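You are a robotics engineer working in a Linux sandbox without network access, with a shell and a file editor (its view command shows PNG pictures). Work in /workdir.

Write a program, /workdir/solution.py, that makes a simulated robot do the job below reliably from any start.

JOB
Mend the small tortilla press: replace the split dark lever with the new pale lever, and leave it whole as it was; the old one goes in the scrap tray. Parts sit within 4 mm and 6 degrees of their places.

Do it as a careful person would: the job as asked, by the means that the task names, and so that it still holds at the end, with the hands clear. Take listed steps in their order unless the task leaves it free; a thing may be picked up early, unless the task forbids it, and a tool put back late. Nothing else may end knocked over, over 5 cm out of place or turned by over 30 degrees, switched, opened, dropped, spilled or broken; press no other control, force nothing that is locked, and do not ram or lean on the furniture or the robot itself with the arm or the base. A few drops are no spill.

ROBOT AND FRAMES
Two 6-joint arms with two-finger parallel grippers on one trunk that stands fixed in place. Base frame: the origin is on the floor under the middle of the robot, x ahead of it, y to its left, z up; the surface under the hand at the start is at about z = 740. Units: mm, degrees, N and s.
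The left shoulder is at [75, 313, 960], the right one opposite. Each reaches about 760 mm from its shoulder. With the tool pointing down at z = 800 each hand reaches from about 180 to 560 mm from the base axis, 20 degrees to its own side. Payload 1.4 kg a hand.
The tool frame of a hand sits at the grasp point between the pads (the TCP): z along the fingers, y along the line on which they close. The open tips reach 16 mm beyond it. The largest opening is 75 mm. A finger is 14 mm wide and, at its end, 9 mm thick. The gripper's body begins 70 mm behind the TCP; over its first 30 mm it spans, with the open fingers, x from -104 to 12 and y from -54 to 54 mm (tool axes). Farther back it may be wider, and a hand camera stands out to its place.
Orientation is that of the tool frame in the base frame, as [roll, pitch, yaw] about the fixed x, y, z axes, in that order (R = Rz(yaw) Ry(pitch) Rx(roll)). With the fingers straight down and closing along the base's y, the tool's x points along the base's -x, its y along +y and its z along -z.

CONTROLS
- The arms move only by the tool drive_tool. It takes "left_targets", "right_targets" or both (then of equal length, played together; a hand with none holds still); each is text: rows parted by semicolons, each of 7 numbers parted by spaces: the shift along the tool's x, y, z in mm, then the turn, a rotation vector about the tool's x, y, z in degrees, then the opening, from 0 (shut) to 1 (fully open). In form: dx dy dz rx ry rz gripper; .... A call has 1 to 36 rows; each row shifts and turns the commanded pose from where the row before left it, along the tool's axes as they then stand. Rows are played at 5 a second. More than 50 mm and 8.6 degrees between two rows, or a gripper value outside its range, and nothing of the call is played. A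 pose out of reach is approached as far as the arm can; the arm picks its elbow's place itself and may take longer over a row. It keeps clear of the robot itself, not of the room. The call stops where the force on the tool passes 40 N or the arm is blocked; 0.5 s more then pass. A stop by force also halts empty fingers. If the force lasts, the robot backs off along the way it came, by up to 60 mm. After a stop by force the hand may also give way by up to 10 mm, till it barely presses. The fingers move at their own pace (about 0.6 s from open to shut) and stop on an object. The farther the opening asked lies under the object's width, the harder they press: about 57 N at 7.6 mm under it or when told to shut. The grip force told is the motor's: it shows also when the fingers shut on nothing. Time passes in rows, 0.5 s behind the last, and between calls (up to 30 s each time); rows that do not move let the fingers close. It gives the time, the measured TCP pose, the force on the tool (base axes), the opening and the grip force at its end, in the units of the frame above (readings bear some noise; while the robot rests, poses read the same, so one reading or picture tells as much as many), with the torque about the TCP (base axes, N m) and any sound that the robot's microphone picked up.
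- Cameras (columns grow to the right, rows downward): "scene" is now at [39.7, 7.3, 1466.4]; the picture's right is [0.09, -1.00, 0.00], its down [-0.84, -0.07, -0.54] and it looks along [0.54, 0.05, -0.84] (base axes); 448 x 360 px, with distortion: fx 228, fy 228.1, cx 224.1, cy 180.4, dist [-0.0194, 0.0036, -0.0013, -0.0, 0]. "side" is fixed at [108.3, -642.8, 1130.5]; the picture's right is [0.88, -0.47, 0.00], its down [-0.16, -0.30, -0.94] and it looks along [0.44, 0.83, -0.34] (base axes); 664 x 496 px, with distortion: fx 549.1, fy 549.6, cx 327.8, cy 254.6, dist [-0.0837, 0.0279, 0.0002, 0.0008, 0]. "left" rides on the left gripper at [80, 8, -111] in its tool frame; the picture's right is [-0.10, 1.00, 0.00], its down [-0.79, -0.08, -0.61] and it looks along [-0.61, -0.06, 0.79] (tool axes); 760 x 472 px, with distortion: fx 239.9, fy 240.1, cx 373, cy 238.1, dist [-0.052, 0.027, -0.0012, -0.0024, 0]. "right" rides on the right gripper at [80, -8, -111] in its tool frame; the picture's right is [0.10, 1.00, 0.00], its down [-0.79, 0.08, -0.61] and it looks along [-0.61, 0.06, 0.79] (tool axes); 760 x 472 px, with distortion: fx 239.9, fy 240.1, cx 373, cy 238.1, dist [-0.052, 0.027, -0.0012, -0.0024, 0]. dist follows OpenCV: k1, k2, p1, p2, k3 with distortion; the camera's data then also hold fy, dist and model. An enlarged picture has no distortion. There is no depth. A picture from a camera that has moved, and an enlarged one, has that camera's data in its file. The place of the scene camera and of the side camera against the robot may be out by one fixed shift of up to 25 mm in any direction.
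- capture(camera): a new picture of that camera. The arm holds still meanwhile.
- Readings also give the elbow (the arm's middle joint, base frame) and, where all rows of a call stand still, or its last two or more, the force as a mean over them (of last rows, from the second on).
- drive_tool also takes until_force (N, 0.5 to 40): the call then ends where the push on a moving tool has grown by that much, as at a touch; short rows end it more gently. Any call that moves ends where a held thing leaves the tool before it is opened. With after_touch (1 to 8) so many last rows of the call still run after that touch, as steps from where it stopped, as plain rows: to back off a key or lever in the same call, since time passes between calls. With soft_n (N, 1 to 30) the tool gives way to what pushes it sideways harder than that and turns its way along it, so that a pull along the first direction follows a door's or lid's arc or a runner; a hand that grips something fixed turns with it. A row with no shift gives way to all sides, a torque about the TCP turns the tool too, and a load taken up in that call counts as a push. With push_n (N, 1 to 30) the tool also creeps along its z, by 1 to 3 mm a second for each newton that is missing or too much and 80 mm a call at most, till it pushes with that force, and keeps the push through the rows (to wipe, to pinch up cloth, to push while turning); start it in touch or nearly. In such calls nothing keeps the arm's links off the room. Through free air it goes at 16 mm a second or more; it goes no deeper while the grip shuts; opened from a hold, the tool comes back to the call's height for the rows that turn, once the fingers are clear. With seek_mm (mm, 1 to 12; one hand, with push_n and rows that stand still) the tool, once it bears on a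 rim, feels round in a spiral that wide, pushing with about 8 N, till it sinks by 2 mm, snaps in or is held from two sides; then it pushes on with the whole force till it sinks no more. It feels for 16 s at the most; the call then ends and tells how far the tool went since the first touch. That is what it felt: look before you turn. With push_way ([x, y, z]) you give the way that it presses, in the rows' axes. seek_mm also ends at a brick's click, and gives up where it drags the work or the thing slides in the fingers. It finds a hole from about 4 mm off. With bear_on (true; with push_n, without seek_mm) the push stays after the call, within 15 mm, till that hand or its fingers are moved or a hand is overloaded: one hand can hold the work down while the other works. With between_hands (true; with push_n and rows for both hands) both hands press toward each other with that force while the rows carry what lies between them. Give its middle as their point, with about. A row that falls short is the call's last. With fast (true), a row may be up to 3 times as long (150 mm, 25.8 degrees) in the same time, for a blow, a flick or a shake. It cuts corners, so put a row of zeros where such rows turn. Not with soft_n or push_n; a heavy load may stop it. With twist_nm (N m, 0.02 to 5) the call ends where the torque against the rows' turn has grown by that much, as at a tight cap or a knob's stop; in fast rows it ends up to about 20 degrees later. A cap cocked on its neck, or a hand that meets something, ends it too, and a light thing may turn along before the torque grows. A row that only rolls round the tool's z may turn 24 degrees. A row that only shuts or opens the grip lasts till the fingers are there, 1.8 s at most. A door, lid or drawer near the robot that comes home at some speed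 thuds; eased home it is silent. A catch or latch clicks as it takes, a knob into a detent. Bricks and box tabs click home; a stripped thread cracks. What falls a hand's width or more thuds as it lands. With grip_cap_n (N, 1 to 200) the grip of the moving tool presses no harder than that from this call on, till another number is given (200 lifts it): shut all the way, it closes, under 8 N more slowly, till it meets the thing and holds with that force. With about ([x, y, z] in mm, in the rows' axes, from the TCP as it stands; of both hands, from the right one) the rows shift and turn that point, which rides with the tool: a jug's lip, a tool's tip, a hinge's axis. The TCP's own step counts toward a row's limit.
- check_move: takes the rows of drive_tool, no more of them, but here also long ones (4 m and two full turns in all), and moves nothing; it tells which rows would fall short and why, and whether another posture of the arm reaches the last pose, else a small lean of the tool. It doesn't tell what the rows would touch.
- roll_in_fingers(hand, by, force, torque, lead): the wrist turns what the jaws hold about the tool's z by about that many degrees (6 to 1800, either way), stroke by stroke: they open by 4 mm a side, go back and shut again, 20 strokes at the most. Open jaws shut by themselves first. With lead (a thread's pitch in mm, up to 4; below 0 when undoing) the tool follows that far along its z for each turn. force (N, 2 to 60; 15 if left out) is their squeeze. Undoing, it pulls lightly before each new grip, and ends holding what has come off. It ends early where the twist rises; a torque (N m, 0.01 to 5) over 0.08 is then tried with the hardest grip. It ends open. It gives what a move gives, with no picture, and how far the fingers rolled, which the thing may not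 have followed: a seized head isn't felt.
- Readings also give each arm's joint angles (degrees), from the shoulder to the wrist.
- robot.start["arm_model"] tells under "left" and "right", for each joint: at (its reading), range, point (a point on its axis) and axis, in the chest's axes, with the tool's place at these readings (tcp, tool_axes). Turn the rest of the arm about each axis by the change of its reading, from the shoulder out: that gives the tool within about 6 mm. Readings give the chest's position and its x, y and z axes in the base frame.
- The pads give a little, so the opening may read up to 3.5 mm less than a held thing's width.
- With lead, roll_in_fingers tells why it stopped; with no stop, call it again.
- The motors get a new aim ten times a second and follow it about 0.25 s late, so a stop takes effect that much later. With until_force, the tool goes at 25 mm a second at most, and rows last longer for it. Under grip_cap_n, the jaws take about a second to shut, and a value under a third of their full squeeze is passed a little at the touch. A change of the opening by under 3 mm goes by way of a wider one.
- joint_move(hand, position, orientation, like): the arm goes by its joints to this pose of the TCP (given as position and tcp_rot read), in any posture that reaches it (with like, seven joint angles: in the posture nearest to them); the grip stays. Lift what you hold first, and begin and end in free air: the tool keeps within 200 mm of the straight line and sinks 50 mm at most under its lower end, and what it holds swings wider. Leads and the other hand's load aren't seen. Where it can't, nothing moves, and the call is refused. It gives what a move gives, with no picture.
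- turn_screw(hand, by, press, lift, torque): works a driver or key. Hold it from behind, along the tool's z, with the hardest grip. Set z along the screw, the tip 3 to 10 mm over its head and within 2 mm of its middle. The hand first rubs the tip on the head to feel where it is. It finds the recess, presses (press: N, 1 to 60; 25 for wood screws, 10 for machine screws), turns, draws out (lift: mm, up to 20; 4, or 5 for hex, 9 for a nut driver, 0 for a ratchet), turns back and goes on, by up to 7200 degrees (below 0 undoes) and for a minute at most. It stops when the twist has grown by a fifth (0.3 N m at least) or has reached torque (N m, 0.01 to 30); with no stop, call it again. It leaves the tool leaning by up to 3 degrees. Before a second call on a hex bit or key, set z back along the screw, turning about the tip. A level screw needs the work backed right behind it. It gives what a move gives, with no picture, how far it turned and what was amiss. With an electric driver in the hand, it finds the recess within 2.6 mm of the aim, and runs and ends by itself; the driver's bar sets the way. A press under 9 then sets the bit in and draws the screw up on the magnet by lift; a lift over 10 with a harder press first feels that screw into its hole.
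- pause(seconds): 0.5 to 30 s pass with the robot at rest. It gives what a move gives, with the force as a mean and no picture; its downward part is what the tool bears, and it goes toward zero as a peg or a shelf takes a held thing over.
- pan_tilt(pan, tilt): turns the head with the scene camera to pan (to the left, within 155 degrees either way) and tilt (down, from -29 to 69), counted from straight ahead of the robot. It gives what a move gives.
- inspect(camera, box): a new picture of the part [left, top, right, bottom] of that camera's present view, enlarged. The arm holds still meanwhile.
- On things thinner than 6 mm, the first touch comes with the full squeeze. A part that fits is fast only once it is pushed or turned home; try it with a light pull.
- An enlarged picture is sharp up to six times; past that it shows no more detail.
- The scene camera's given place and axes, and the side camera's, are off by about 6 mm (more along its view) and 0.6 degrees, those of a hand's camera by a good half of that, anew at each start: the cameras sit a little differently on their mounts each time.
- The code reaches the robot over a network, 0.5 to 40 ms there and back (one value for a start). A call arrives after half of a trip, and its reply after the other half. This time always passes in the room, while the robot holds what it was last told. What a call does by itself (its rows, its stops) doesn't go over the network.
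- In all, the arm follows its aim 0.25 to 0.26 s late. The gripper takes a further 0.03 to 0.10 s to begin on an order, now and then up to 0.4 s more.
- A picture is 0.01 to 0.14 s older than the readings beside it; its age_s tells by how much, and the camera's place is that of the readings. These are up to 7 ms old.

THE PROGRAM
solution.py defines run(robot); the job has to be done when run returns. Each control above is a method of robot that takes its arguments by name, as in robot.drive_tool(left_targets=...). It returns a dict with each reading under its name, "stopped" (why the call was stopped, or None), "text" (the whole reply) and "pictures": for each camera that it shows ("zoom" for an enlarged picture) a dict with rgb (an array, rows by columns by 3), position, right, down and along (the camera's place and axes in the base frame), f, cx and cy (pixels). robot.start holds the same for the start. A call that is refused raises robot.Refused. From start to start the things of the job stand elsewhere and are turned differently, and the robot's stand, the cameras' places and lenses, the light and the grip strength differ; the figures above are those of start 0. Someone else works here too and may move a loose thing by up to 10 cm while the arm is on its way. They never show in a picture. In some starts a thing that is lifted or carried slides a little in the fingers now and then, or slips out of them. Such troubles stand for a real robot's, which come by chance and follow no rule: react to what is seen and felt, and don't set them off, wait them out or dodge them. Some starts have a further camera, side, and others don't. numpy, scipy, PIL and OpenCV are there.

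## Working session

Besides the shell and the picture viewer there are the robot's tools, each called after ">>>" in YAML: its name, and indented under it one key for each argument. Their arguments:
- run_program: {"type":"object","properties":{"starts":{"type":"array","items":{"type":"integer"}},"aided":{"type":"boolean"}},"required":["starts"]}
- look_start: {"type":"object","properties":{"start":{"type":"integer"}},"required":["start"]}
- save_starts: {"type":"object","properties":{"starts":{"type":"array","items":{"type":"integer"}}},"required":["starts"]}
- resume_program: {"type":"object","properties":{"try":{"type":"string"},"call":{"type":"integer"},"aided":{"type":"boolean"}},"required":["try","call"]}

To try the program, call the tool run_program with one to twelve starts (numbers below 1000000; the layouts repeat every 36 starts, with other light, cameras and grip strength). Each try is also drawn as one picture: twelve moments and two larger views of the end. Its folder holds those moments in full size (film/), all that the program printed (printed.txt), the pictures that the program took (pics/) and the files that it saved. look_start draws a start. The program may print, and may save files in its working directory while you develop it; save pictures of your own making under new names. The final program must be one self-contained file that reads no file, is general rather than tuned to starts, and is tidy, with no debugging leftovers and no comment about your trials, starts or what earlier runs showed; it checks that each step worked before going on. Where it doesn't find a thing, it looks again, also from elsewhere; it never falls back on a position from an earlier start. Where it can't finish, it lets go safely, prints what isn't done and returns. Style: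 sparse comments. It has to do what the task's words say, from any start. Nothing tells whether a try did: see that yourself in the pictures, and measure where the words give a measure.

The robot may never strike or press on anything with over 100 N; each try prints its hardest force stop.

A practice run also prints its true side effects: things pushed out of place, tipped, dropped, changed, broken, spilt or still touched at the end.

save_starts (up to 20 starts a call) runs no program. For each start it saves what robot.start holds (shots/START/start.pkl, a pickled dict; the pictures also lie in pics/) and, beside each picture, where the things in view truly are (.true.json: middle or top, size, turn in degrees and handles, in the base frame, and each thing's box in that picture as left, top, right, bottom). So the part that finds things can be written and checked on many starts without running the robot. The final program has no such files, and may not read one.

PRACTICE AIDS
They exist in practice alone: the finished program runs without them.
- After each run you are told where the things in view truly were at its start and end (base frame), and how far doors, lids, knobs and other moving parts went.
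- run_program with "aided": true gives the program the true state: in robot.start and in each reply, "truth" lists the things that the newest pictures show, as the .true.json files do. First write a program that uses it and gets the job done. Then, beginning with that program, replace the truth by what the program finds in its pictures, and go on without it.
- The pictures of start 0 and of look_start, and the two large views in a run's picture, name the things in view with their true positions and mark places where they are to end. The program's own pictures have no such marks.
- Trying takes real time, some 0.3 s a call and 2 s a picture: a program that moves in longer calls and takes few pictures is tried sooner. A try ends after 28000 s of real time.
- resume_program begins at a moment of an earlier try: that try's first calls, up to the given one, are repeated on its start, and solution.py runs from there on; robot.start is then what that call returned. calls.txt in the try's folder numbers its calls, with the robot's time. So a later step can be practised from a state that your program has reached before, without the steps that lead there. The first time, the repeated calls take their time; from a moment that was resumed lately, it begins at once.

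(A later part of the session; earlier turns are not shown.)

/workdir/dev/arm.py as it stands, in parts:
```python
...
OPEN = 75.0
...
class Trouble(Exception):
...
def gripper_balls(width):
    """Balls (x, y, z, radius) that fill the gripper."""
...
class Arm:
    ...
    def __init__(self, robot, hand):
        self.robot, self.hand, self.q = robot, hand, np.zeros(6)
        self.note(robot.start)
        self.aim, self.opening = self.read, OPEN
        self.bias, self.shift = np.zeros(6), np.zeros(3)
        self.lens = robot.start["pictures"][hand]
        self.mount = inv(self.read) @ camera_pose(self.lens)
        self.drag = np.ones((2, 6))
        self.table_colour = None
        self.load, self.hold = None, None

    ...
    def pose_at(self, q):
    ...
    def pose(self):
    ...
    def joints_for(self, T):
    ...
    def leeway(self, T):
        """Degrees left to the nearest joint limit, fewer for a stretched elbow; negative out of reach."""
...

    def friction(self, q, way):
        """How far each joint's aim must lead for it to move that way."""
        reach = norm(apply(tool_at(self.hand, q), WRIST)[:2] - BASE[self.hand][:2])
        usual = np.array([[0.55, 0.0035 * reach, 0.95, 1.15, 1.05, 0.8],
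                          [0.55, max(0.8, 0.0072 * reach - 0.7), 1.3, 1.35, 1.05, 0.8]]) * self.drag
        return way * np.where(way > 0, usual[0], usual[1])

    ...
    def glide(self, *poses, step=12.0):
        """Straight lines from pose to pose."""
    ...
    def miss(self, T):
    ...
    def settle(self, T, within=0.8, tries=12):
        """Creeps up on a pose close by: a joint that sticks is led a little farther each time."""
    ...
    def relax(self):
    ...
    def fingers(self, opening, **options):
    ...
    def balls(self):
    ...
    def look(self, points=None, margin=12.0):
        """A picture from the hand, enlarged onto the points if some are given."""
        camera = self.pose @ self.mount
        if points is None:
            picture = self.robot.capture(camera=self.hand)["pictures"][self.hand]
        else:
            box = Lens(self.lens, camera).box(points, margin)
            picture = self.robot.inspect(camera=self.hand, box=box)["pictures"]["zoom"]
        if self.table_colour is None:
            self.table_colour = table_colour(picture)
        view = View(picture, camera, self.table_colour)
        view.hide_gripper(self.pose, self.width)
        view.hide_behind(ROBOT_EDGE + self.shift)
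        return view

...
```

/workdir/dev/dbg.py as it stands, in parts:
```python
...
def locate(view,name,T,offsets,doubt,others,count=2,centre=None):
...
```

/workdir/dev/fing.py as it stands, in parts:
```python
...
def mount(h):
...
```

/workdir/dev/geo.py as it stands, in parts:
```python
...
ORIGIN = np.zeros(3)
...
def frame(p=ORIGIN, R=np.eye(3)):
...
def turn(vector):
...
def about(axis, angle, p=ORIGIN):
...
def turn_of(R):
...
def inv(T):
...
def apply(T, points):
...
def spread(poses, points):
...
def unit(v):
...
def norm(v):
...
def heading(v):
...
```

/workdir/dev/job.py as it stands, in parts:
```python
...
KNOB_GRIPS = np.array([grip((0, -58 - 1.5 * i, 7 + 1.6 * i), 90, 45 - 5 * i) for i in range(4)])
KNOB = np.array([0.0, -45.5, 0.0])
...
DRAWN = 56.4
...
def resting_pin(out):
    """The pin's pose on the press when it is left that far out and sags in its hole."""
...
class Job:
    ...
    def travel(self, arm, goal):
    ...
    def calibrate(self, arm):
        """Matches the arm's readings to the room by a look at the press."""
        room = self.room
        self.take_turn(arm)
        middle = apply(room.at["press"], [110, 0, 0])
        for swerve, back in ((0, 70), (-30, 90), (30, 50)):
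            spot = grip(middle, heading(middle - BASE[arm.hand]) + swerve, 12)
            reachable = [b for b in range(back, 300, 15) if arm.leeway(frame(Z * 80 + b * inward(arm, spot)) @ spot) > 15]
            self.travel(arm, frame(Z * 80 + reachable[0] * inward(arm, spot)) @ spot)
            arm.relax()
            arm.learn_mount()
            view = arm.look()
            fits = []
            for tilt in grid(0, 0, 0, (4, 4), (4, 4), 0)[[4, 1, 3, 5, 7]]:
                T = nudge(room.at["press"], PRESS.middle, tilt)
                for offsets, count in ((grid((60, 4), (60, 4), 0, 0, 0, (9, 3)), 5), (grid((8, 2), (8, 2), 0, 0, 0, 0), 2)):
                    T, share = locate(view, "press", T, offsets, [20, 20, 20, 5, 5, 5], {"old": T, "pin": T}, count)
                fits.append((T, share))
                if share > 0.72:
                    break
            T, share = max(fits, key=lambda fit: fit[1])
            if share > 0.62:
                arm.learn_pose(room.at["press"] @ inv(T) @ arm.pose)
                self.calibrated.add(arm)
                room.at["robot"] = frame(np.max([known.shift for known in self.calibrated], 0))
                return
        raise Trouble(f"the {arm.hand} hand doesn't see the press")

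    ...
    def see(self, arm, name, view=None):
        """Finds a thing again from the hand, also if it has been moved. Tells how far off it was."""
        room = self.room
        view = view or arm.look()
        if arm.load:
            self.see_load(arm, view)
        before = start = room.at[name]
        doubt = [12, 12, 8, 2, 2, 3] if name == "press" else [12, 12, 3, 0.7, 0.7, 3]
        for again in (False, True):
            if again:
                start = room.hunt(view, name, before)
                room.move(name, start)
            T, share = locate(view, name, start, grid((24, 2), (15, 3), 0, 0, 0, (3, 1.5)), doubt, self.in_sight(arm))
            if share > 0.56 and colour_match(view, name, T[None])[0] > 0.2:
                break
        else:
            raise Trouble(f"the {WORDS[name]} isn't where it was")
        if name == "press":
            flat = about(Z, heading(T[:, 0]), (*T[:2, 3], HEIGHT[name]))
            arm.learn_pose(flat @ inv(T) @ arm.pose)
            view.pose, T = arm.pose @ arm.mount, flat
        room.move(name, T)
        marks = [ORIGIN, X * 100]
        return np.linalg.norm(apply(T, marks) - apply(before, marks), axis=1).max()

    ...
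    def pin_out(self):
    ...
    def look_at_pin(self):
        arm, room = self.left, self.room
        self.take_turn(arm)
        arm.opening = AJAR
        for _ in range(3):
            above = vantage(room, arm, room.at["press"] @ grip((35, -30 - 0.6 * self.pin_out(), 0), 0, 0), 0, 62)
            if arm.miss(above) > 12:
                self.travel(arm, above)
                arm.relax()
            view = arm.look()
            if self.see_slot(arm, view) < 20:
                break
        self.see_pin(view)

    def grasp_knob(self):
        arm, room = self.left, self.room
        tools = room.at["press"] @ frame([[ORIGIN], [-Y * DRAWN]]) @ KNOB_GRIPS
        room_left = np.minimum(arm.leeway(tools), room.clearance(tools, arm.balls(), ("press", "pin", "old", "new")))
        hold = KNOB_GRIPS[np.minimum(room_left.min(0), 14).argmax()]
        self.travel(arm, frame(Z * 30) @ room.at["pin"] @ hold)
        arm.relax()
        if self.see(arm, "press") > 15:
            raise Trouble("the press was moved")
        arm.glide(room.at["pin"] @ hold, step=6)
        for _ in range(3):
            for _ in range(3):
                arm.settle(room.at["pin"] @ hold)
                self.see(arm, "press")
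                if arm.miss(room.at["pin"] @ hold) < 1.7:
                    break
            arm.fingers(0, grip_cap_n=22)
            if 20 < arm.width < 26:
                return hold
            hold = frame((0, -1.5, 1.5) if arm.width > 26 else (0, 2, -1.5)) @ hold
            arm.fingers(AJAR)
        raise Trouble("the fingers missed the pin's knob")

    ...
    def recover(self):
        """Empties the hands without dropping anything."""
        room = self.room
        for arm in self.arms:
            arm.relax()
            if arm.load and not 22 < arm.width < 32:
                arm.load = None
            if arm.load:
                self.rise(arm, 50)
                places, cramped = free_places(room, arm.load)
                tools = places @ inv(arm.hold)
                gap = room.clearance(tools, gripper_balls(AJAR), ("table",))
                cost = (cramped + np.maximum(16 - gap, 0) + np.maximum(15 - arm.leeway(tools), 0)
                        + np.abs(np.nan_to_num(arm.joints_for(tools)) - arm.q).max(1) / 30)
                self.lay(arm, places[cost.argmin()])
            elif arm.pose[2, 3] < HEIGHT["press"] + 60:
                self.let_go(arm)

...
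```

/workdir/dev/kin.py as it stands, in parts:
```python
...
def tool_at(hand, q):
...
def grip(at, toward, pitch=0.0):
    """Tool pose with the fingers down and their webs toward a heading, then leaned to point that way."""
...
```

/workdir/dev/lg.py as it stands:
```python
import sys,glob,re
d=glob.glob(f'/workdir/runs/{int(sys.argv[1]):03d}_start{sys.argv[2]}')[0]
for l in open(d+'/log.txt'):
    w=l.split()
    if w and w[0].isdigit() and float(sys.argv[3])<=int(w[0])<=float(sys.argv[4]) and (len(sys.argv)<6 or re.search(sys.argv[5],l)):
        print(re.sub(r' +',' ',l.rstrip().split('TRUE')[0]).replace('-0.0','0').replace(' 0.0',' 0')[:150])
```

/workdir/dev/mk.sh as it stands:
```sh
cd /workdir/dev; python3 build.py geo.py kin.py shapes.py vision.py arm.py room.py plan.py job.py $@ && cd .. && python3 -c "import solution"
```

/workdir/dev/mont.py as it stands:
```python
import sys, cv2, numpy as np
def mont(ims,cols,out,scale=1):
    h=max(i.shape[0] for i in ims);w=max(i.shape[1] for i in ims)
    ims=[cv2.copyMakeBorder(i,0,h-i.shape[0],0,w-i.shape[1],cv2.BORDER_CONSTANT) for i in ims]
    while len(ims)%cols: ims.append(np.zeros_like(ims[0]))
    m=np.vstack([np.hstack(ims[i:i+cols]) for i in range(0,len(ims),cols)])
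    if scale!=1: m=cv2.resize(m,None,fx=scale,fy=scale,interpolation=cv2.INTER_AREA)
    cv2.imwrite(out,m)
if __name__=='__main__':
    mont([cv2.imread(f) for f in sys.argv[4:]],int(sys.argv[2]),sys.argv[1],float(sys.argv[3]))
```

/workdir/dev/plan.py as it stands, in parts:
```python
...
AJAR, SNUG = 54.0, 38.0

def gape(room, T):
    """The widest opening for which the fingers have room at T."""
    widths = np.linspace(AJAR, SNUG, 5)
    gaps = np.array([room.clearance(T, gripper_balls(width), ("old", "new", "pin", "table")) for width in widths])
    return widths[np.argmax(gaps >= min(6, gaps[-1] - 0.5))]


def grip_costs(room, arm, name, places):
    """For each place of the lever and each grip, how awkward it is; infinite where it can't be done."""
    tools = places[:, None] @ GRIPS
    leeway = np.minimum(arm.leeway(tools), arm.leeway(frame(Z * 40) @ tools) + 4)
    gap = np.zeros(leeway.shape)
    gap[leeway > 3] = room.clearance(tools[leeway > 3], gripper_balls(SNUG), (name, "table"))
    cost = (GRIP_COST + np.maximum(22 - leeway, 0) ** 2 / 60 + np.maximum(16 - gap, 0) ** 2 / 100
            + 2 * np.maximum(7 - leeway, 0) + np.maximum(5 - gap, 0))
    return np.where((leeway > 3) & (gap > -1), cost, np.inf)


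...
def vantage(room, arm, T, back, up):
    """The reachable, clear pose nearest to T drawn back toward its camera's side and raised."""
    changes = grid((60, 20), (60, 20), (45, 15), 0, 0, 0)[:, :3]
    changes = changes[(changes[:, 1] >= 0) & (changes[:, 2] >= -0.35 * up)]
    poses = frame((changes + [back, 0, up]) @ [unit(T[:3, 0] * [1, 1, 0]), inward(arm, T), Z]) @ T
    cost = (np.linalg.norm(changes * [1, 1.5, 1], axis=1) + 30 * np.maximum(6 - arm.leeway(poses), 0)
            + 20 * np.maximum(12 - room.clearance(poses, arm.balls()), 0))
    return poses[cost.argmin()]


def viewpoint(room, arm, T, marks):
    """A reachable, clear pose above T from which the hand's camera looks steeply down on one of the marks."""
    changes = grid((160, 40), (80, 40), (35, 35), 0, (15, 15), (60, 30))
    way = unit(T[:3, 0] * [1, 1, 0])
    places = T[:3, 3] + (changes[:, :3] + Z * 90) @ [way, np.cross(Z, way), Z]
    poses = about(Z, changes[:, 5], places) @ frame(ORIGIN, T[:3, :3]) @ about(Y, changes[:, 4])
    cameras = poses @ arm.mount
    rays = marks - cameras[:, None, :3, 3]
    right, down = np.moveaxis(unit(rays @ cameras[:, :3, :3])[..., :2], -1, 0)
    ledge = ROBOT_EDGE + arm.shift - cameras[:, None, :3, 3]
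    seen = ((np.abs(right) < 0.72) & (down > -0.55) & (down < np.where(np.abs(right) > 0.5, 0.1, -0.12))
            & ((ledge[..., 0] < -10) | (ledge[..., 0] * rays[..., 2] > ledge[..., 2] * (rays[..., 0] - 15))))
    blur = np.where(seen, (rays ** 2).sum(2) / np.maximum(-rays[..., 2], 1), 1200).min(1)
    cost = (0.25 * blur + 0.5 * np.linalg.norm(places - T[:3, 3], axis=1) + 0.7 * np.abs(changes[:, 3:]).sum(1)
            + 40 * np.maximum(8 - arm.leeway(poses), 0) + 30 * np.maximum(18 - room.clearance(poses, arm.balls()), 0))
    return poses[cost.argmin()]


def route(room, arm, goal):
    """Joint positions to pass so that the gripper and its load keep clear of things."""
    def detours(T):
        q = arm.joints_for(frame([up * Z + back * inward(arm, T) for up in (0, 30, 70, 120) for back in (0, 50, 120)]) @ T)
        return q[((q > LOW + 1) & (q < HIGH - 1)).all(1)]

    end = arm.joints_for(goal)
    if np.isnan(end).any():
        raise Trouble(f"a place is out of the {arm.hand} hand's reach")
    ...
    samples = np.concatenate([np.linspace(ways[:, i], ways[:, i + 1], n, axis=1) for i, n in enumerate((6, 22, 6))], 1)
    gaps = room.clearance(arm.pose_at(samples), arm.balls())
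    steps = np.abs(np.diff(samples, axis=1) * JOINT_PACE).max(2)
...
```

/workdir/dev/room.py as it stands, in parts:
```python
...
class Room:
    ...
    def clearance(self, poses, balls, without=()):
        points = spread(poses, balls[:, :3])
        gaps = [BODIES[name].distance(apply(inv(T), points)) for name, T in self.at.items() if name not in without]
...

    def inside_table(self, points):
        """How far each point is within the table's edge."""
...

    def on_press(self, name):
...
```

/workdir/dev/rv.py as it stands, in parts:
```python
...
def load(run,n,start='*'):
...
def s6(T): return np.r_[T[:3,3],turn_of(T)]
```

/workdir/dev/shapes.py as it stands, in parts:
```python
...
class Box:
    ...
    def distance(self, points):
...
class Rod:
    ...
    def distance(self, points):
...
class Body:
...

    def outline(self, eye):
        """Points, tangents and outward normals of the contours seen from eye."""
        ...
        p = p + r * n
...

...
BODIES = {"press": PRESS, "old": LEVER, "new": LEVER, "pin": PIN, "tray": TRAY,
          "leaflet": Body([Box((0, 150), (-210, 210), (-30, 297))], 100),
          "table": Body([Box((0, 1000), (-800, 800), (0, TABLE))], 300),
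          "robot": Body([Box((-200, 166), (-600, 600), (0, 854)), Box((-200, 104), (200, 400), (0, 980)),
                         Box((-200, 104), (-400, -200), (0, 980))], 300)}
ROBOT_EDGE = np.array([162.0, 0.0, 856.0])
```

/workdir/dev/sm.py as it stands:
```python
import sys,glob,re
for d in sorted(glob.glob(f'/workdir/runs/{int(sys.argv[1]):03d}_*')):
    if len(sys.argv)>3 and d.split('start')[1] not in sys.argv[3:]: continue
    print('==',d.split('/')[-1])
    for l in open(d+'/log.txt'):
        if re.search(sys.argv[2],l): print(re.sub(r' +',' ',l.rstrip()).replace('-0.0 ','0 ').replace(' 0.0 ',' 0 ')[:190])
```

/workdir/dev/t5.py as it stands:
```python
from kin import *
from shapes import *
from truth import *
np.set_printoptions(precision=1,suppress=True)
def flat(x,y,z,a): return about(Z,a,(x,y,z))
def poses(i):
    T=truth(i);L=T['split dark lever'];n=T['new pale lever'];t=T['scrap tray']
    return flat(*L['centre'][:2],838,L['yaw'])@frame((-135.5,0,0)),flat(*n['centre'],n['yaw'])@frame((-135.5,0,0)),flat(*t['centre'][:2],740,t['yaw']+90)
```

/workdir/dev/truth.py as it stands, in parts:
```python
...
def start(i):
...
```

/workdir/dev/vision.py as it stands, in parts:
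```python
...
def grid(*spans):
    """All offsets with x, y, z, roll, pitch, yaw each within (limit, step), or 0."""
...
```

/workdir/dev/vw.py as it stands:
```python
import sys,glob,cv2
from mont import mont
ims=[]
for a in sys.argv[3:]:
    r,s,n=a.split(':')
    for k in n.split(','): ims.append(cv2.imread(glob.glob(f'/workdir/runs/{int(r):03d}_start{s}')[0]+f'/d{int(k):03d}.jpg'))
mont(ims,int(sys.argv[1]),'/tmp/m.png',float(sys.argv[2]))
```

View /tmp/m.png

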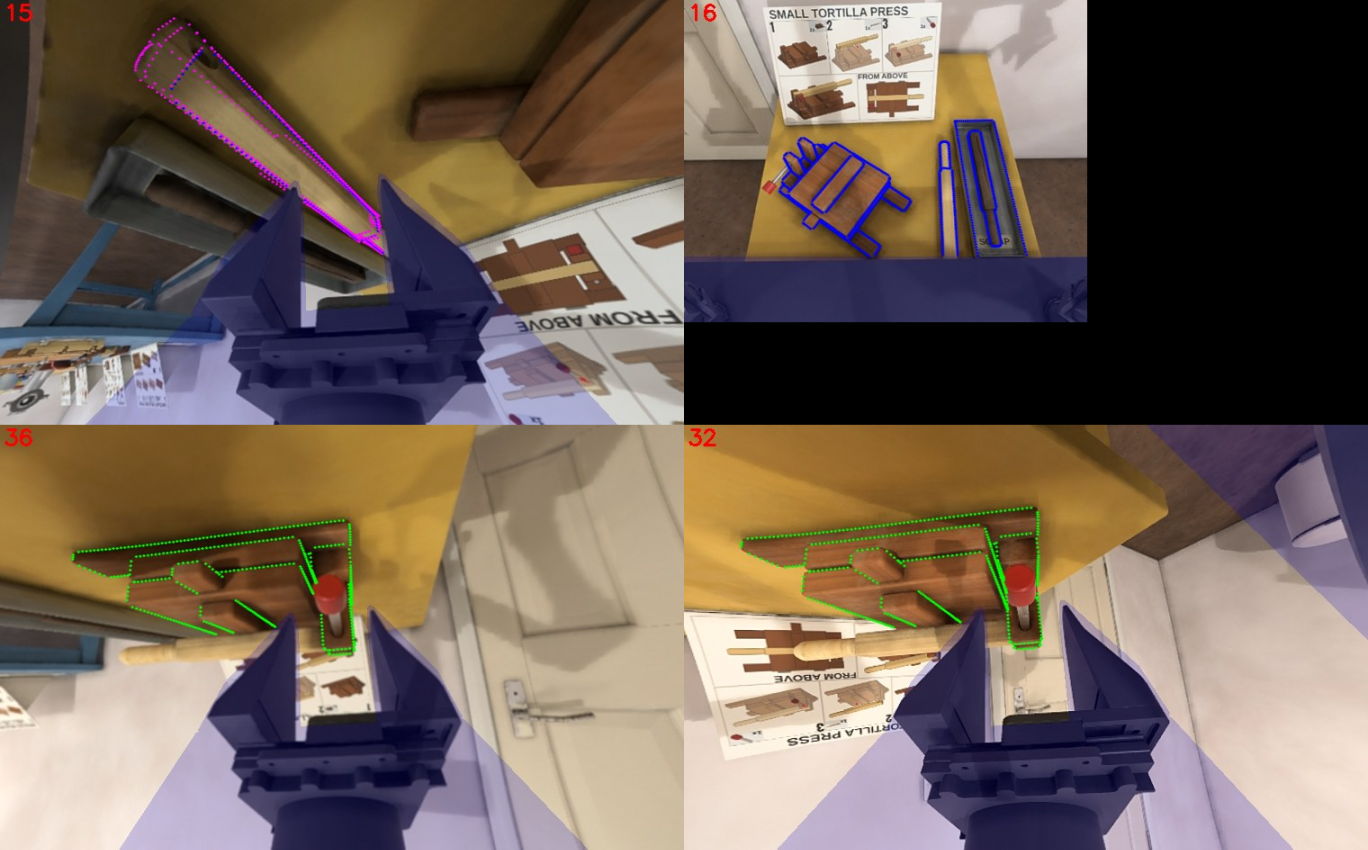

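```bash
cd /workdir/dev && python3 sm.py 24 'plan|seat|align|fork|bring off|!!' 26 | cut -c1-110 | head -50; cat > t28.py <<'E'
from rv import *
v,d=load(24,15,2)
at=d['at']
for name,doubt in (('new',[12,12,3,.7,.7,3]),('new',[12,12,12,.7,.7,3]),('new',[12,12,12,3,3,3]),('tray',[12,12,12,.7,.7,3]),('press',[12,12,12,.7,.7,3])):
    T,q=locate(v,name,at[name],grid((24,2),(15,3),0,0,0,(3,1.5)),doubt,d['others'])
    print(name,doubt,q,s6(inv(at[name])@T),T[:3,3])
print({k:(t['centre'],t['yaw']) for k,t in d['truth'].items()})
print(apply(at['press'],X*120),apply(at['tray'],ORIGIN),v.pose[:3,3])
im=v.rgb[:280,:480,::-1].astype(float);im=np.clip((im/255)**0.6*300,0,255).astype(np.uint8)
cv2.imwrite('/tmp/m.png',cv2.resize(im,None,fx=2,fy=2))
E
python3 t28.py
```

```text
== 024_start26
 54 19 fork out -0.3 old -0.1 TRUE pin [0.8 0. ]
 93 43 fork out 56.6 old 7.3 TRUE pin [-55.1 -4. ]
 93 43 plan right x 120.0 tw 180 p 24 from [489.6 200.9 837.9] -138 to [ 563.3 -191.4 758. ] -179 True
 143 66 plan right x 120.0 tw 0 p 17 from [ 285.1 -100.6 754. ] 0 to [387.3 -77.8 754. ] 40 False
 183 92 plan left x 62.0 tw 180 p 17 from [387.3 -77.8 754. ] 40 to [495.8 205.7 838. ] -138 True
 212 106 seat left
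 228 113 bring off [-0.1 -1.1 -1.2]
 248 124 bring off [-0.2 -0.9 0.1]
 262 130 fork out 56.4 new 6.8 TRUE pin [-55.2 -4. ] new -1.3
 262 130 align
 307 155 fork out 56.4 new -2.4 TRUE pin [-55.8 -4. ] new -8.4
 307 155 align
 349 179 fork out 56.4 new -12.2 TRUE pin [-55.8 -5. ] new -7.1
 349 179 align
 390 202 fork out 56.6 new 7.0 TRUE pin [-55.8 -5. ] new 4.3
 390 202 align
 439 232 fork out 56.6 new 4.1 TRUE pin [-55.8 -5. ] new -4.9
 439 232 align
 480 254 fork out 56.7 new -1.2 TRUE pin [-55.8 -5. ] new -9.1
 480 255 fork out 56.7 new 4.8 TRUE pin [-55.8 -5. ] new -9.1
 480 255 align
 530 285 fork out 56.8 new -11.3 TRUE pin [-55.8 -5. ] new -12.7
 530 285 align
 575 311 fork out 56.9 new 4.5 TRUE pin [-55.8 -5. ] new -2.1
 575 311 align
 620 337 fork out 57.1 new 0.7 TRUE pin [-55.8 -5. ] new -5.6
 620 338 fork out 57.1 new 6.7 TRUE pin [-55.8 -5. ] new -5.6
 620 338 align
 666 364 fork out 57.1 new -11.1 TRUE pin [-56.6 -5. ] new -12.0
 666 364 align
 709 389 fork out 57.1 new 8.3 TRUE pin [-56.6 -5. ] new 0.1
 709 389 align
 760 420 fork out 57.3 new -7.2 TRUE pin [-56.6 -5. ] new -7.7
 760 420 align
 804 445 fork out 57.3 new 6.1 TRUE pin [-57.3 -5. ] new -0.6
 804 445 align
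 850 471 fork out 57.4 new -0.2 TRUE pin [-57.3 -6. ] new -6.3
 850 472 fork out 57.4 new 1.8 TRUE pin [-57.3 -6. ] new -6.3
 850 472 align
 897 500 fork out 57.5 new -7.9 TRUE pin [-57.3 -6. ] new -9.1
 897 500 align
 952 535 fork out 57.6 new 4.8 TRUE pin [-57.3 -6. ] new -3.4
 952 535 align
 1002 565 fork out 57.6 new 1.5 TRUE pin [-58. -6.] new -7.6
 1002 565 align
 1050 594 fork out 57.6 new -12.9 TRUE pin [-58. -7.] new -8.4
 1050 594 align
 1092 618 fork out 57.6 new -19.0 TRUE pin [-58.7 -7. ] new 4.4
 1092 618 align
new [12, 12, 3, 0.7, 0.7, 3] 0.4748336643528411 [-10.   -6.    0.5   0.   -0.1  -1.1] [ 172.4 -161.   754.5]
new [12, 12, 12, 0.7, 0.7, 3] 0.8999812395913588 [-8.7 -1.1 10.1  0.   0.  -0.5] [ 174.1 -156.2  764.1]
new [12, 12, 12, 3, 3, 3] 0.9041602756779192 [-8.7 -1.1 10.1  0.3  0.1 -0.5] [ 174.  -156.2  764.1]
tray [12, 12, 12, 0.7, 0.7, 3] 0.34797508333391985 [ 3.5 17.7  0.4 -0.   0.   2.4] [ 342.6 -279.8  739.6]
press [12, 12, 12, 0.7, 0.7, 3] 0.8174741759201734 [10.3 -7.2  3.   0.  -0.1  1.7] [377.1 182.8 841. ]Traceback (most recent call last):
  File "/workdir/dev/t28.py", line 7, in <module>
    print({k:(t['centre'],t['yaw']) for k,t in d['truth'].items()})
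              ~^^^^^^^^^^
KeyError: 'centre'
```

View /tmp/m.png

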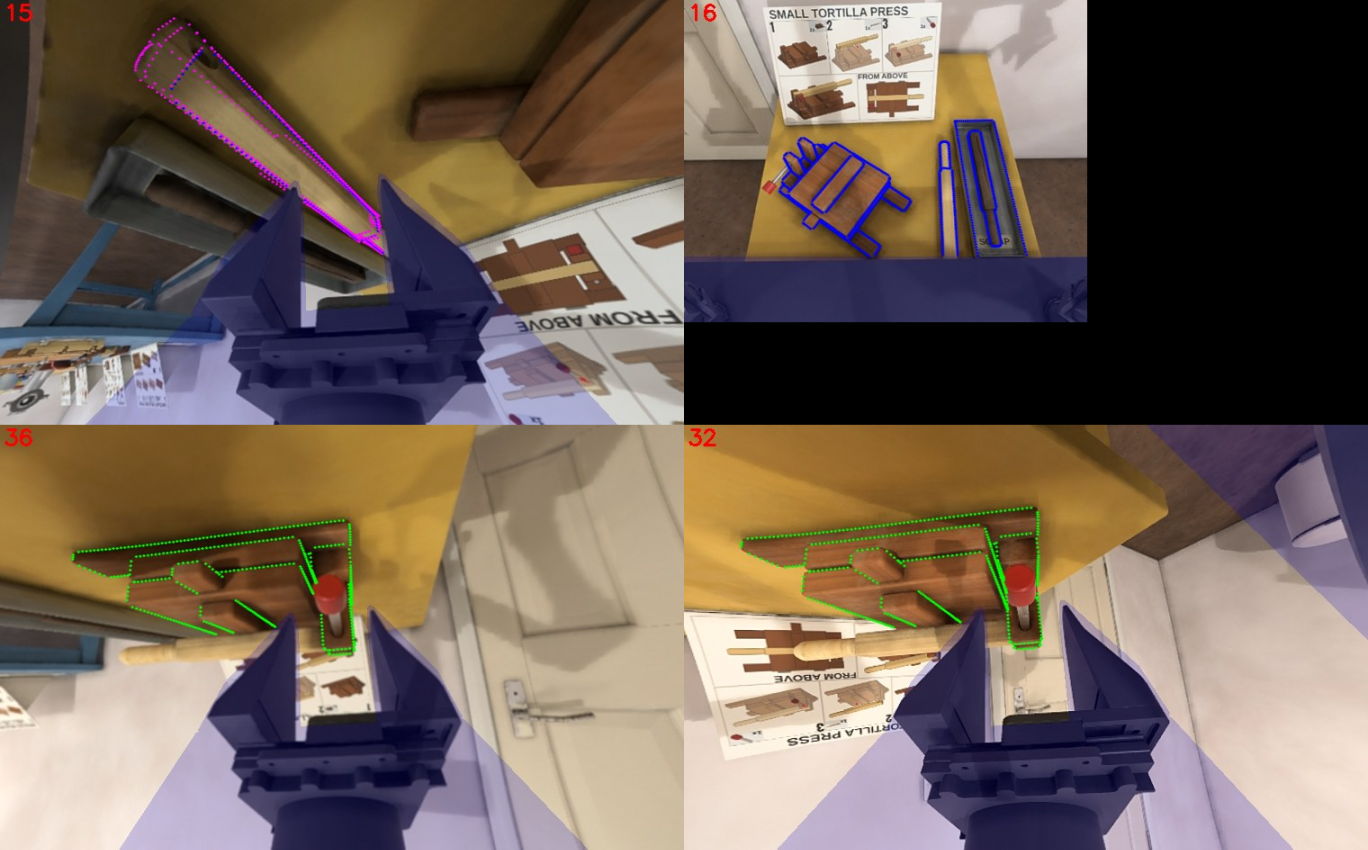

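```bash
cd /workdir/dev && python3 lg.py 24 26 50 95 '#'|tail -5; python3 lg.py 24 26 255 350 '#|fork|settle'; python3 vw.py 2 0.9 24:26:10,29,32,35
```

```text
 73 31 #7 press q0.82 c0.54 d -0.5 -0.7 0 -0.1 0 0
 77 34 #8 press q0.81 c0.57 d -1.0 -0.5 -0.2 0 0.1 0
 93 43 #9 press q0.82 c0.65 d -0.5 -3.2 0.7 0.2 0.1 0
 93 43 #9 old q0.94 c0.58 d 7.4 0.1 0.1 0 0 -0.1
 93 43 #9 pin q0.84 c0.34 d 0.5 0.1 0 0 0 0.4
 262 130 #26 press q0.80 c0.63 d -1.2 -2.3 -0.1 -0.3 -0.2 0.2
 262 130 #26 new q0.94 c0.66 d 7.0 -0.6 0.1 0 0.1 0.1
 262 130 #26 pin q0.83 c0.33 d 0.3 0.2 0 0 0 0.1
 262 130 fork out 56.4 new 6.8 
 274 134 #27 press q0.92 c0.47 d 0.8 0.1 0.5 0.2 -0.1 -0.1
 274 134 #27 new q0.78 c0.53 d -7.6 0 0.3 0 0.1 -0.1
 278 137 #28 press q0.88 c0.49 d -0.1 1.2 -1.0 0.2 0.1 -0.1
 278 137 #28 new q0.85 c0.57 d -0.1 0 0.4 -0.1 0.1 0
 282 140 settle 0.9 [-0.2 -0.6 0.5] F [3.5, -2.0, -0.7]
 292 148 settle 1.1 [-0.6 -0.7 0.5] F [2.6, -1.5, 1.7]
 307 155 #29 press q0.81 c0.62 d -0.2 -1.8 -0.6 -0.3 -0.1 0.1
 307 155 #29 new q0.92 c0.35 d 6.0 0.6 0.3 0 0.1 0
 307 155 #29 pin q0.83 c0.33 d 0.3 0 0 0 0 0.1
 307 155 fork out 56.4 new -2.4 
 318 159 #30 press q0.89 c0.47 d 0.6 1.3 1.0 0.2 0 0
 318 159 #30 new q0.76 c0.45 d -5.5 -0.7 0.3 -0.1 0.1 0.3
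 322 162 #31 press q0.88 c0.51 d 0.2 0.7 -0.6 0.2 0.1 -0.1
 322 162 #31 new q0.83 c0.56 d -0.1 -0.2 0.3 -0.1 0.1 0.1
 329 167 settle 0.9 [-0.2 -0.7 -0.2] F [1.4, -1.1, 0.1]
 334 172 settle 0.6 [-0.5 -0.1 0.2] F [3.0, -2.3, 2.3]
 349 179 #32 press q0.80 c0.63 d 0 -1.8 -1.0 -0.3 -0.1 0.1
 349 179 #32 new q0.87 c0.42 d -6.0 0.7 0.2 0 0 0
 349 179 #32 pin q0.83 c0.33 d 0.3 0 0 0 0 0.1
 349 179 fork out 56.4 new -12.2 
```

View /tmp/m.png

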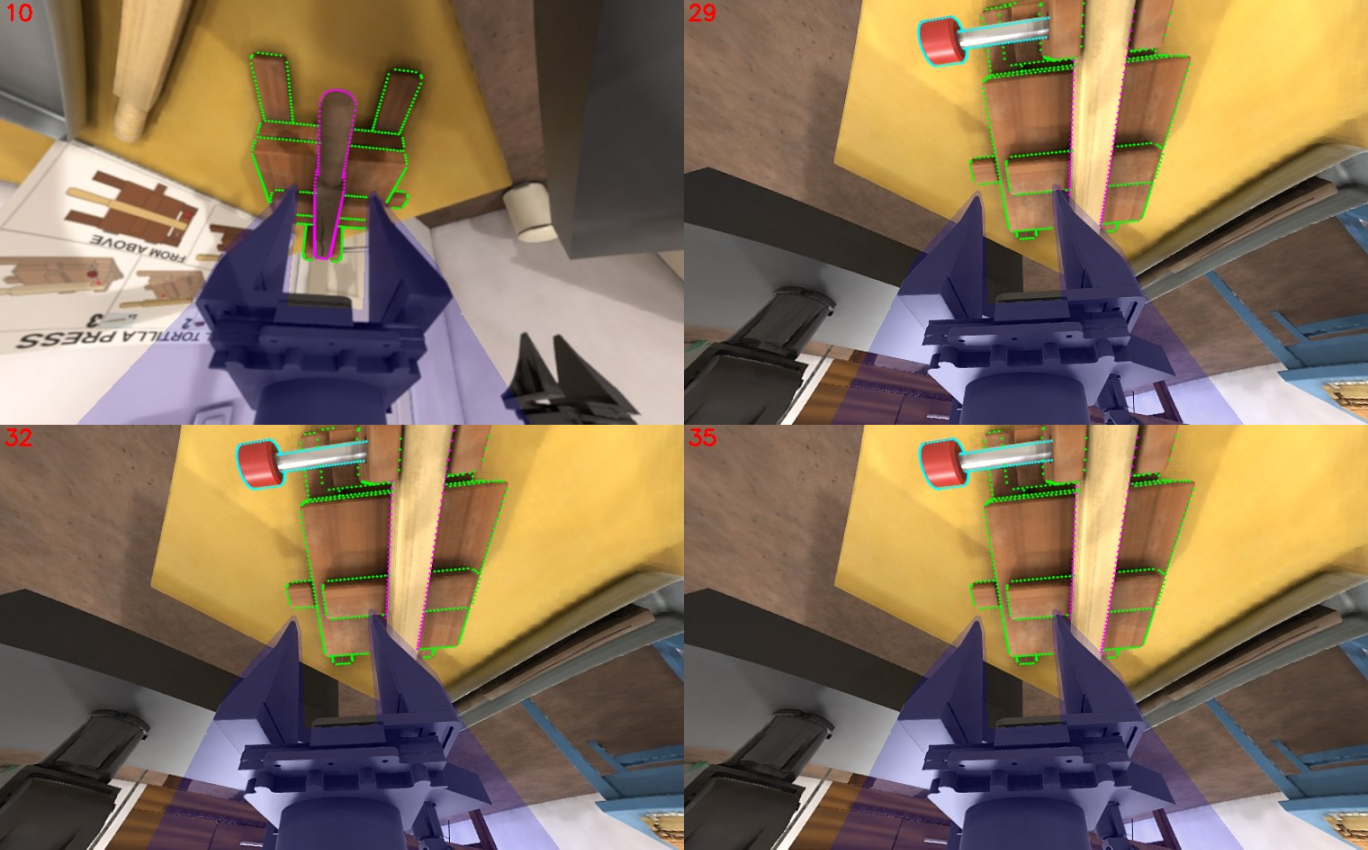

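```bash
cd /workdir/dev && cat > ed.py <<'E'
def sub(f,a,b,n=1):
    s=open(f).read();assert a in s,(f,a);open(f,'w').write(s.replace(a,b) if n==0 else s.replace(a,b,n))
def between(f,a,b,new):
    s=open(f).read();i=s.index(a);j=s.index(b,i) if b else len(s);open(f,'w').write(s[:i]+new+s[j:])
E
python3 - <<'E'
from ed import *
sub('shapes.py','''    def outline(self, eye):''','''    def gap(self, poses, balls):
        return (self.distance(spread(poses, balls[:, :3])) - balls[:, 3]).min(-1)

    def outline(self, eye):''')
between('room.py','        points = spread(poses, balls[:, :3])','    def inside_table','''        return np.min([BODIES[name].gap(inv(T) @ poses, balls) for name, T in self.at.items() if name not in without], 0)

''')
sub('arm.py','''        self.bias, self.shift = np.zeros(6), np.zeros(3)''','''        self.bias, self.shift, self.origin = np.zeros(6), np.zeros(3), np.zeros(3)''')
sub('arm.py','''    def friction(self''','''    def trunk_gap(self, T):
        """How far the hand is from where the robot holds it back to protect itself."""
        return BODIES["robot"].gap(tool_at(self.hand, np.nan_to_num(self.joints_for(T))), gripper_balls(OPEN)[-9:]) - 5

    def friction(self''')
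sub('arm.py','ROBOT_EDGE + self.shift','ROBOT_EDGE + self.origin')
sub('plan.py','''def gape(room, T):''','''def clearance(room, arm, poses, balls, without=()):
    return np.minimum(room.clearance(poses, balls, without), arm.trunk_gap(poses))


def gape(room, T):''')
sub('plan.py','room.clearance(tools[leeway > 3]','clearance(room, arm, tools[leeway > 3]')
sub('plan.py','12 - room.clearance(poses, arm.balls())','12 - clearance(room, arm, poses, arm.balls())')
sub('plan.py','gaps = room.clearance(arm.pose_at(samples), arm.balls())','gaps = clearance(room, arm, arm.pose_at(samples), arm.balls())')
between('plan.py','def viewpoint(','def route(','''def blur(arm, poses, marks):
    """For each pose of the hand and each mark, how far off and how flat the camera sees it."""
    cameras = poses @ arm.mount
    rays = marks - cameras[:, None, :3, 3]
    right, down = np.moveaxis(unit(rays @ cameras[:, :3, :3])[..., :2], -1, 0)
    ledge = ROBOT_EDGE + arm.origin - cameras[:, None, :3, 3]
    seen = ((np.abs(right) < 0.72) & (down > -0.55) & (down < np.where(np.abs(right) > 0.5, 0.1, -0.12))
            & ((ledge[..., 0] < -10) | (ledge[..., 0] * rays[..., 2] > ledge[..., 2] * (rays[..., 0] - 15))))
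    return np.where(seen, (rays ** 2).sum(2) / np.maximum(-rays[..., 2], 1), 1200)


def easiest(room, arm, poses, cost):
    return poses[np.argmin(cost + 40 * np.maximum(8 - arm.leeway(poses), 0)
                           + 30 * np.maximum(16 - clearance(room, arm, poses, arm.balls()), 0))]


def viewpoint(room, arm, T, marks):
    """A pose above T from which the hand's camera looks steeply down on one of the marks."""
    changes = grid((160, 40), (80, 40), (35, 35), 0, (15, 15), (60, 30))
    way = unit(T[:3, 0] * [1, 1, 0])
    places = T[:3, 3] + (changes[:, :3] + Z * 90) @ [way, np.cross(Z, way), Z]
    poses = about(Z, changes[:, 5], places) @ frame(ORIGIN, T[:3, :3]) @ about(Y, changes[:, 4])
    return easiest(room, arm, poses, 0.25 * blur(arm, poses, marks).min(1) + 0.7 * np.abs(changes[:, 3:]).sum(1)
                   + 0.5 * np.linalg.norm(places - T[:3, 3], axis=1))


def pivot_viewpoint(room, arm, out):
    """A pose from which the hand's camera looks down on the lever's end and on the pin, that far out."""
    changes = grid((60, 20), (20, 20), (20, 20), (15, 15), (30, 15), (75, 15))
    cameras = changes[:, :3] + [-45, -25 - 0.6 * out, 173]
    poses = (room.at["press"] @ about(Z, changes[:, 5], cameras) @ grip(ORIGIN, 0)
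             @ frame(ORIGIN, turn(changes[:, 3:] * [1, 1, 0])) @ frame(-arm.mount[:3, 3]))
    marks = apply(room.at["press"], [[-16, 0, 14], [0, -50 - out, 0]])
    return easiest(room, arm, poses, blur(arm, poses, marks).max(1) / 3 + np.abs(changes) @ [0.6, 1, 0.8, 1.5, 1, 0.4])


''')
sub('job.py','''                room.at["robot"] = frame(np.max([known.shift for known in self.calibrated], 0))''','''                arm.origin = (arm.pose - arm.read)[:3, 3]
                room.at["robot"] = frame(np.mean([known.origin for known in self.calibrated], 0))''')
sub('job.py','''vantage(room, arm, room.at["press"] @ grip((35, -30 - 0.6 * self.pin_out(), 0), 0, 0), 0, 62)''','pivot_viewpoint(room, arm, self.pin_out())')
sub('job.py','''        tools = room.at["press"] @ frame([[ORIGIN], [-Y * DRAWN]]) @ KNOB_GRIPS
        room_left = np.minimum(arm.leeway(tools), room.clearance(tools, arm.balls(), ("press", "pin", "old", "new")))''','''        tools = np.array([room.at["pin"], *room.at["press"] @ frame([ORIGIN, -Y * DRAWN])])[:, None] @ KNOB_GRIPS
        room_left = np.minimum(arm.leeway(tools), clearance(room, arm, tools, arm.balls(), ("press", "pin", "old", "new")))''')
sub('job.py','''        doubt = [12, 12, 8, 2, 2, 3] if name == "press" else [12, 12, 3, 0.7, 0.7, 3]''','''        doubt = [12, 12, 8, 2, 2, 3] if name == "press" else [12, 12, 7, 1, 1, 3]''')
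sub('job.py','grid((24, 2), (15, 3), 0, 0, 0, (3, 1.5)), doubt','grid((24, 2), (15, 3), (7, 7), 0, 0, (3, 1.5)), doubt')
sub('job.py','gap = room.clearance(tools, gripper_balls(AJAR), ("table",))','gap = clearance(room, arm, tools, gripper_balls(SNUG), ("table",))')
E
cat > t29.py <<'E'
from job import *
from t5 import poses
from truth import start
np.set_printoptions(precision=0, suppress=True, linewidth=200)
class Fake:
    def __init__(s,st): s.start=st
    def pan_tilt(s,**k): pass
for i in range(36):
    j=Job(Fake(start(i)));m=j.room;P,N,Tr=poses(i);a=j.left
    m.at.update(press=P,pin=P@resting_pin(57),tray=Tr,new=N)
    tools = np.array([m.at["pin"], *P @ frame([ORIGIN, -Y * DRAWN])])[:, None] @ KNOB_GRIPS
    L=a.leeway(tools).min(0);G=a.trunk_gap(tools).min(0)
    o=''
    for out in (0,57):
        T=pivot_viewpoint(m,a,out);C=inv(P)@T@a.mount;R=inv(grip(ORIGIN,0))@inv(P)@T
        d=np.r_[C[:3,3]-[-45,-25-.6*out,173],turn_of(R)]
        if norm(d)>1: o+=f' view{out} {d} lee {a.leeway(T):.0f}'
    if np.minimum(L,G)[0]<14 or o: print(i,P[:2,3],round(heading(P[:,0])),*((L,G) if np.minimum(L,G)[0]<14 else ()),o)
E
python3 t29.py
```

```text
2 [405. 194.] -125 [ 7. 11. 15. 19.] [-3. -3.  0.  9.] 
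4 [457. 248.] -93 [ 8. 12. 17. 22.] [ 3.  3.  6. 14.] 
5 [472. 143.] -64  view0 [ 0.  0.  0.  0.  0. 15.] lee 13
7 [426. 121.] -104 [12. 16. 20. 25.] [-21. -21. -14.  -1.] 
11 [375. 104.] -56 [10. 14. 18. 21.] [-29. -29. -16.  -2.] 
12 [368. 174.] -89 [ 7. 11. 14. 18.] [-29. -29. -16.  -2.] 
13 [500. 170.] -72  view0 [-0. -0.  0.  0.  0. 15.] lee 13
14 [419. 131.] -83 [26. 29. 32. 35.] [-29. -29. -16.  -2.] 
16 [422. 289.] -93 [ 0.  5. 10. 14.] [-29. -29. -16.  -2.] 
17 [447. 261.] -78 [11. 16. 20. 24.] [-2. -2.  1. 10.] 
19 [425. 188.] -84 [14. 18. 22. 26.] [-28. -28. -16.  -2.] 
20 [472. 269.] -147  view0 [  0.   0.   0.   0.   0. -30.] lee 15 view57 [  0.   0.   0.   0.   0. -30.] lee 11
21 [411. 179.] -42 [ 8. 13. 16. 20.] [43. 43. 44. 48.] 
22 [586. 175.] -124  view0 [  0.  -0. -20.   0.   0.   0.] lee 10
24 [581. 300.] -101  view0 [ 0. -0.  0.  0.  0. 15.] lee 10
26 [482. 193.] -138  view0 [  0.  -0.   0.   0.   0. -15.] lee 18 view57 [ -0.  -0.   0.   0.   0. -15.] lee 16
28 [443. 179.] -73 [30. 32. 35. 38.] [ 1. -0.  3. 12.] 
29 [412. 313.] -57 [18. 21. 23. 26.] [-0. -1.  3. 11.] 
33 [348. 198.] -62 [23. 27. 31. 34.] [-29. -29. -16.  -2.] 
34 [424. 153.] -87 [18. 21. 25. 29.] [-29. -29. -16.  -2.] 
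35 [342. 181.] -83 [12. 14. 16. 19.] [-29. -29. -16.  -2.] 
```

```bash
cd /workdir/dev && python3 - <<'E'
from ed import *
between('job.py','    def grasp_knob','            arm.fingers(0, grip_cap_n=22)','''    def at_knob(self):
        return self.room.at["press"] @ frame(apply(self.room.on_press("pin"), KNOB) - KNOB)

    def grasp_knob(self):
        arm, room = self.left, self.room
        tools = np.array([self.at_knob(), *room.at["press"] @ frame([ORIGIN, -Y * DRAWN])])[:, None] @ KNOB_GRIPS
        room_left = np.minimum(arm.leeway(tools), clearance(room, arm, tools, arm.balls(), ("press", "pin", "old", "new")))
        hold = KNOB_GRIPS[np.minimum(room_left.min(0), 14).argmax()]
        self.travel(arm, frame(Z * 30) @ self.at_knob() @ hold)
        arm.relax()
        if self.see(arm, "press") > 15:
            raise Trouble("the press was moved")
        arm.glide(self.at_knob() @ hold, step=6)
        for _ in range(3):
            for _ in range(3):
                arm.settle(self.at_knob() @ hold)
                self.see(arm, "press")
                if arm.miss(self.at_knob() @ hold) < 1.7:
                    break
''')
E
sh mk.sh dbg.py
```

```text
(no output)
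```

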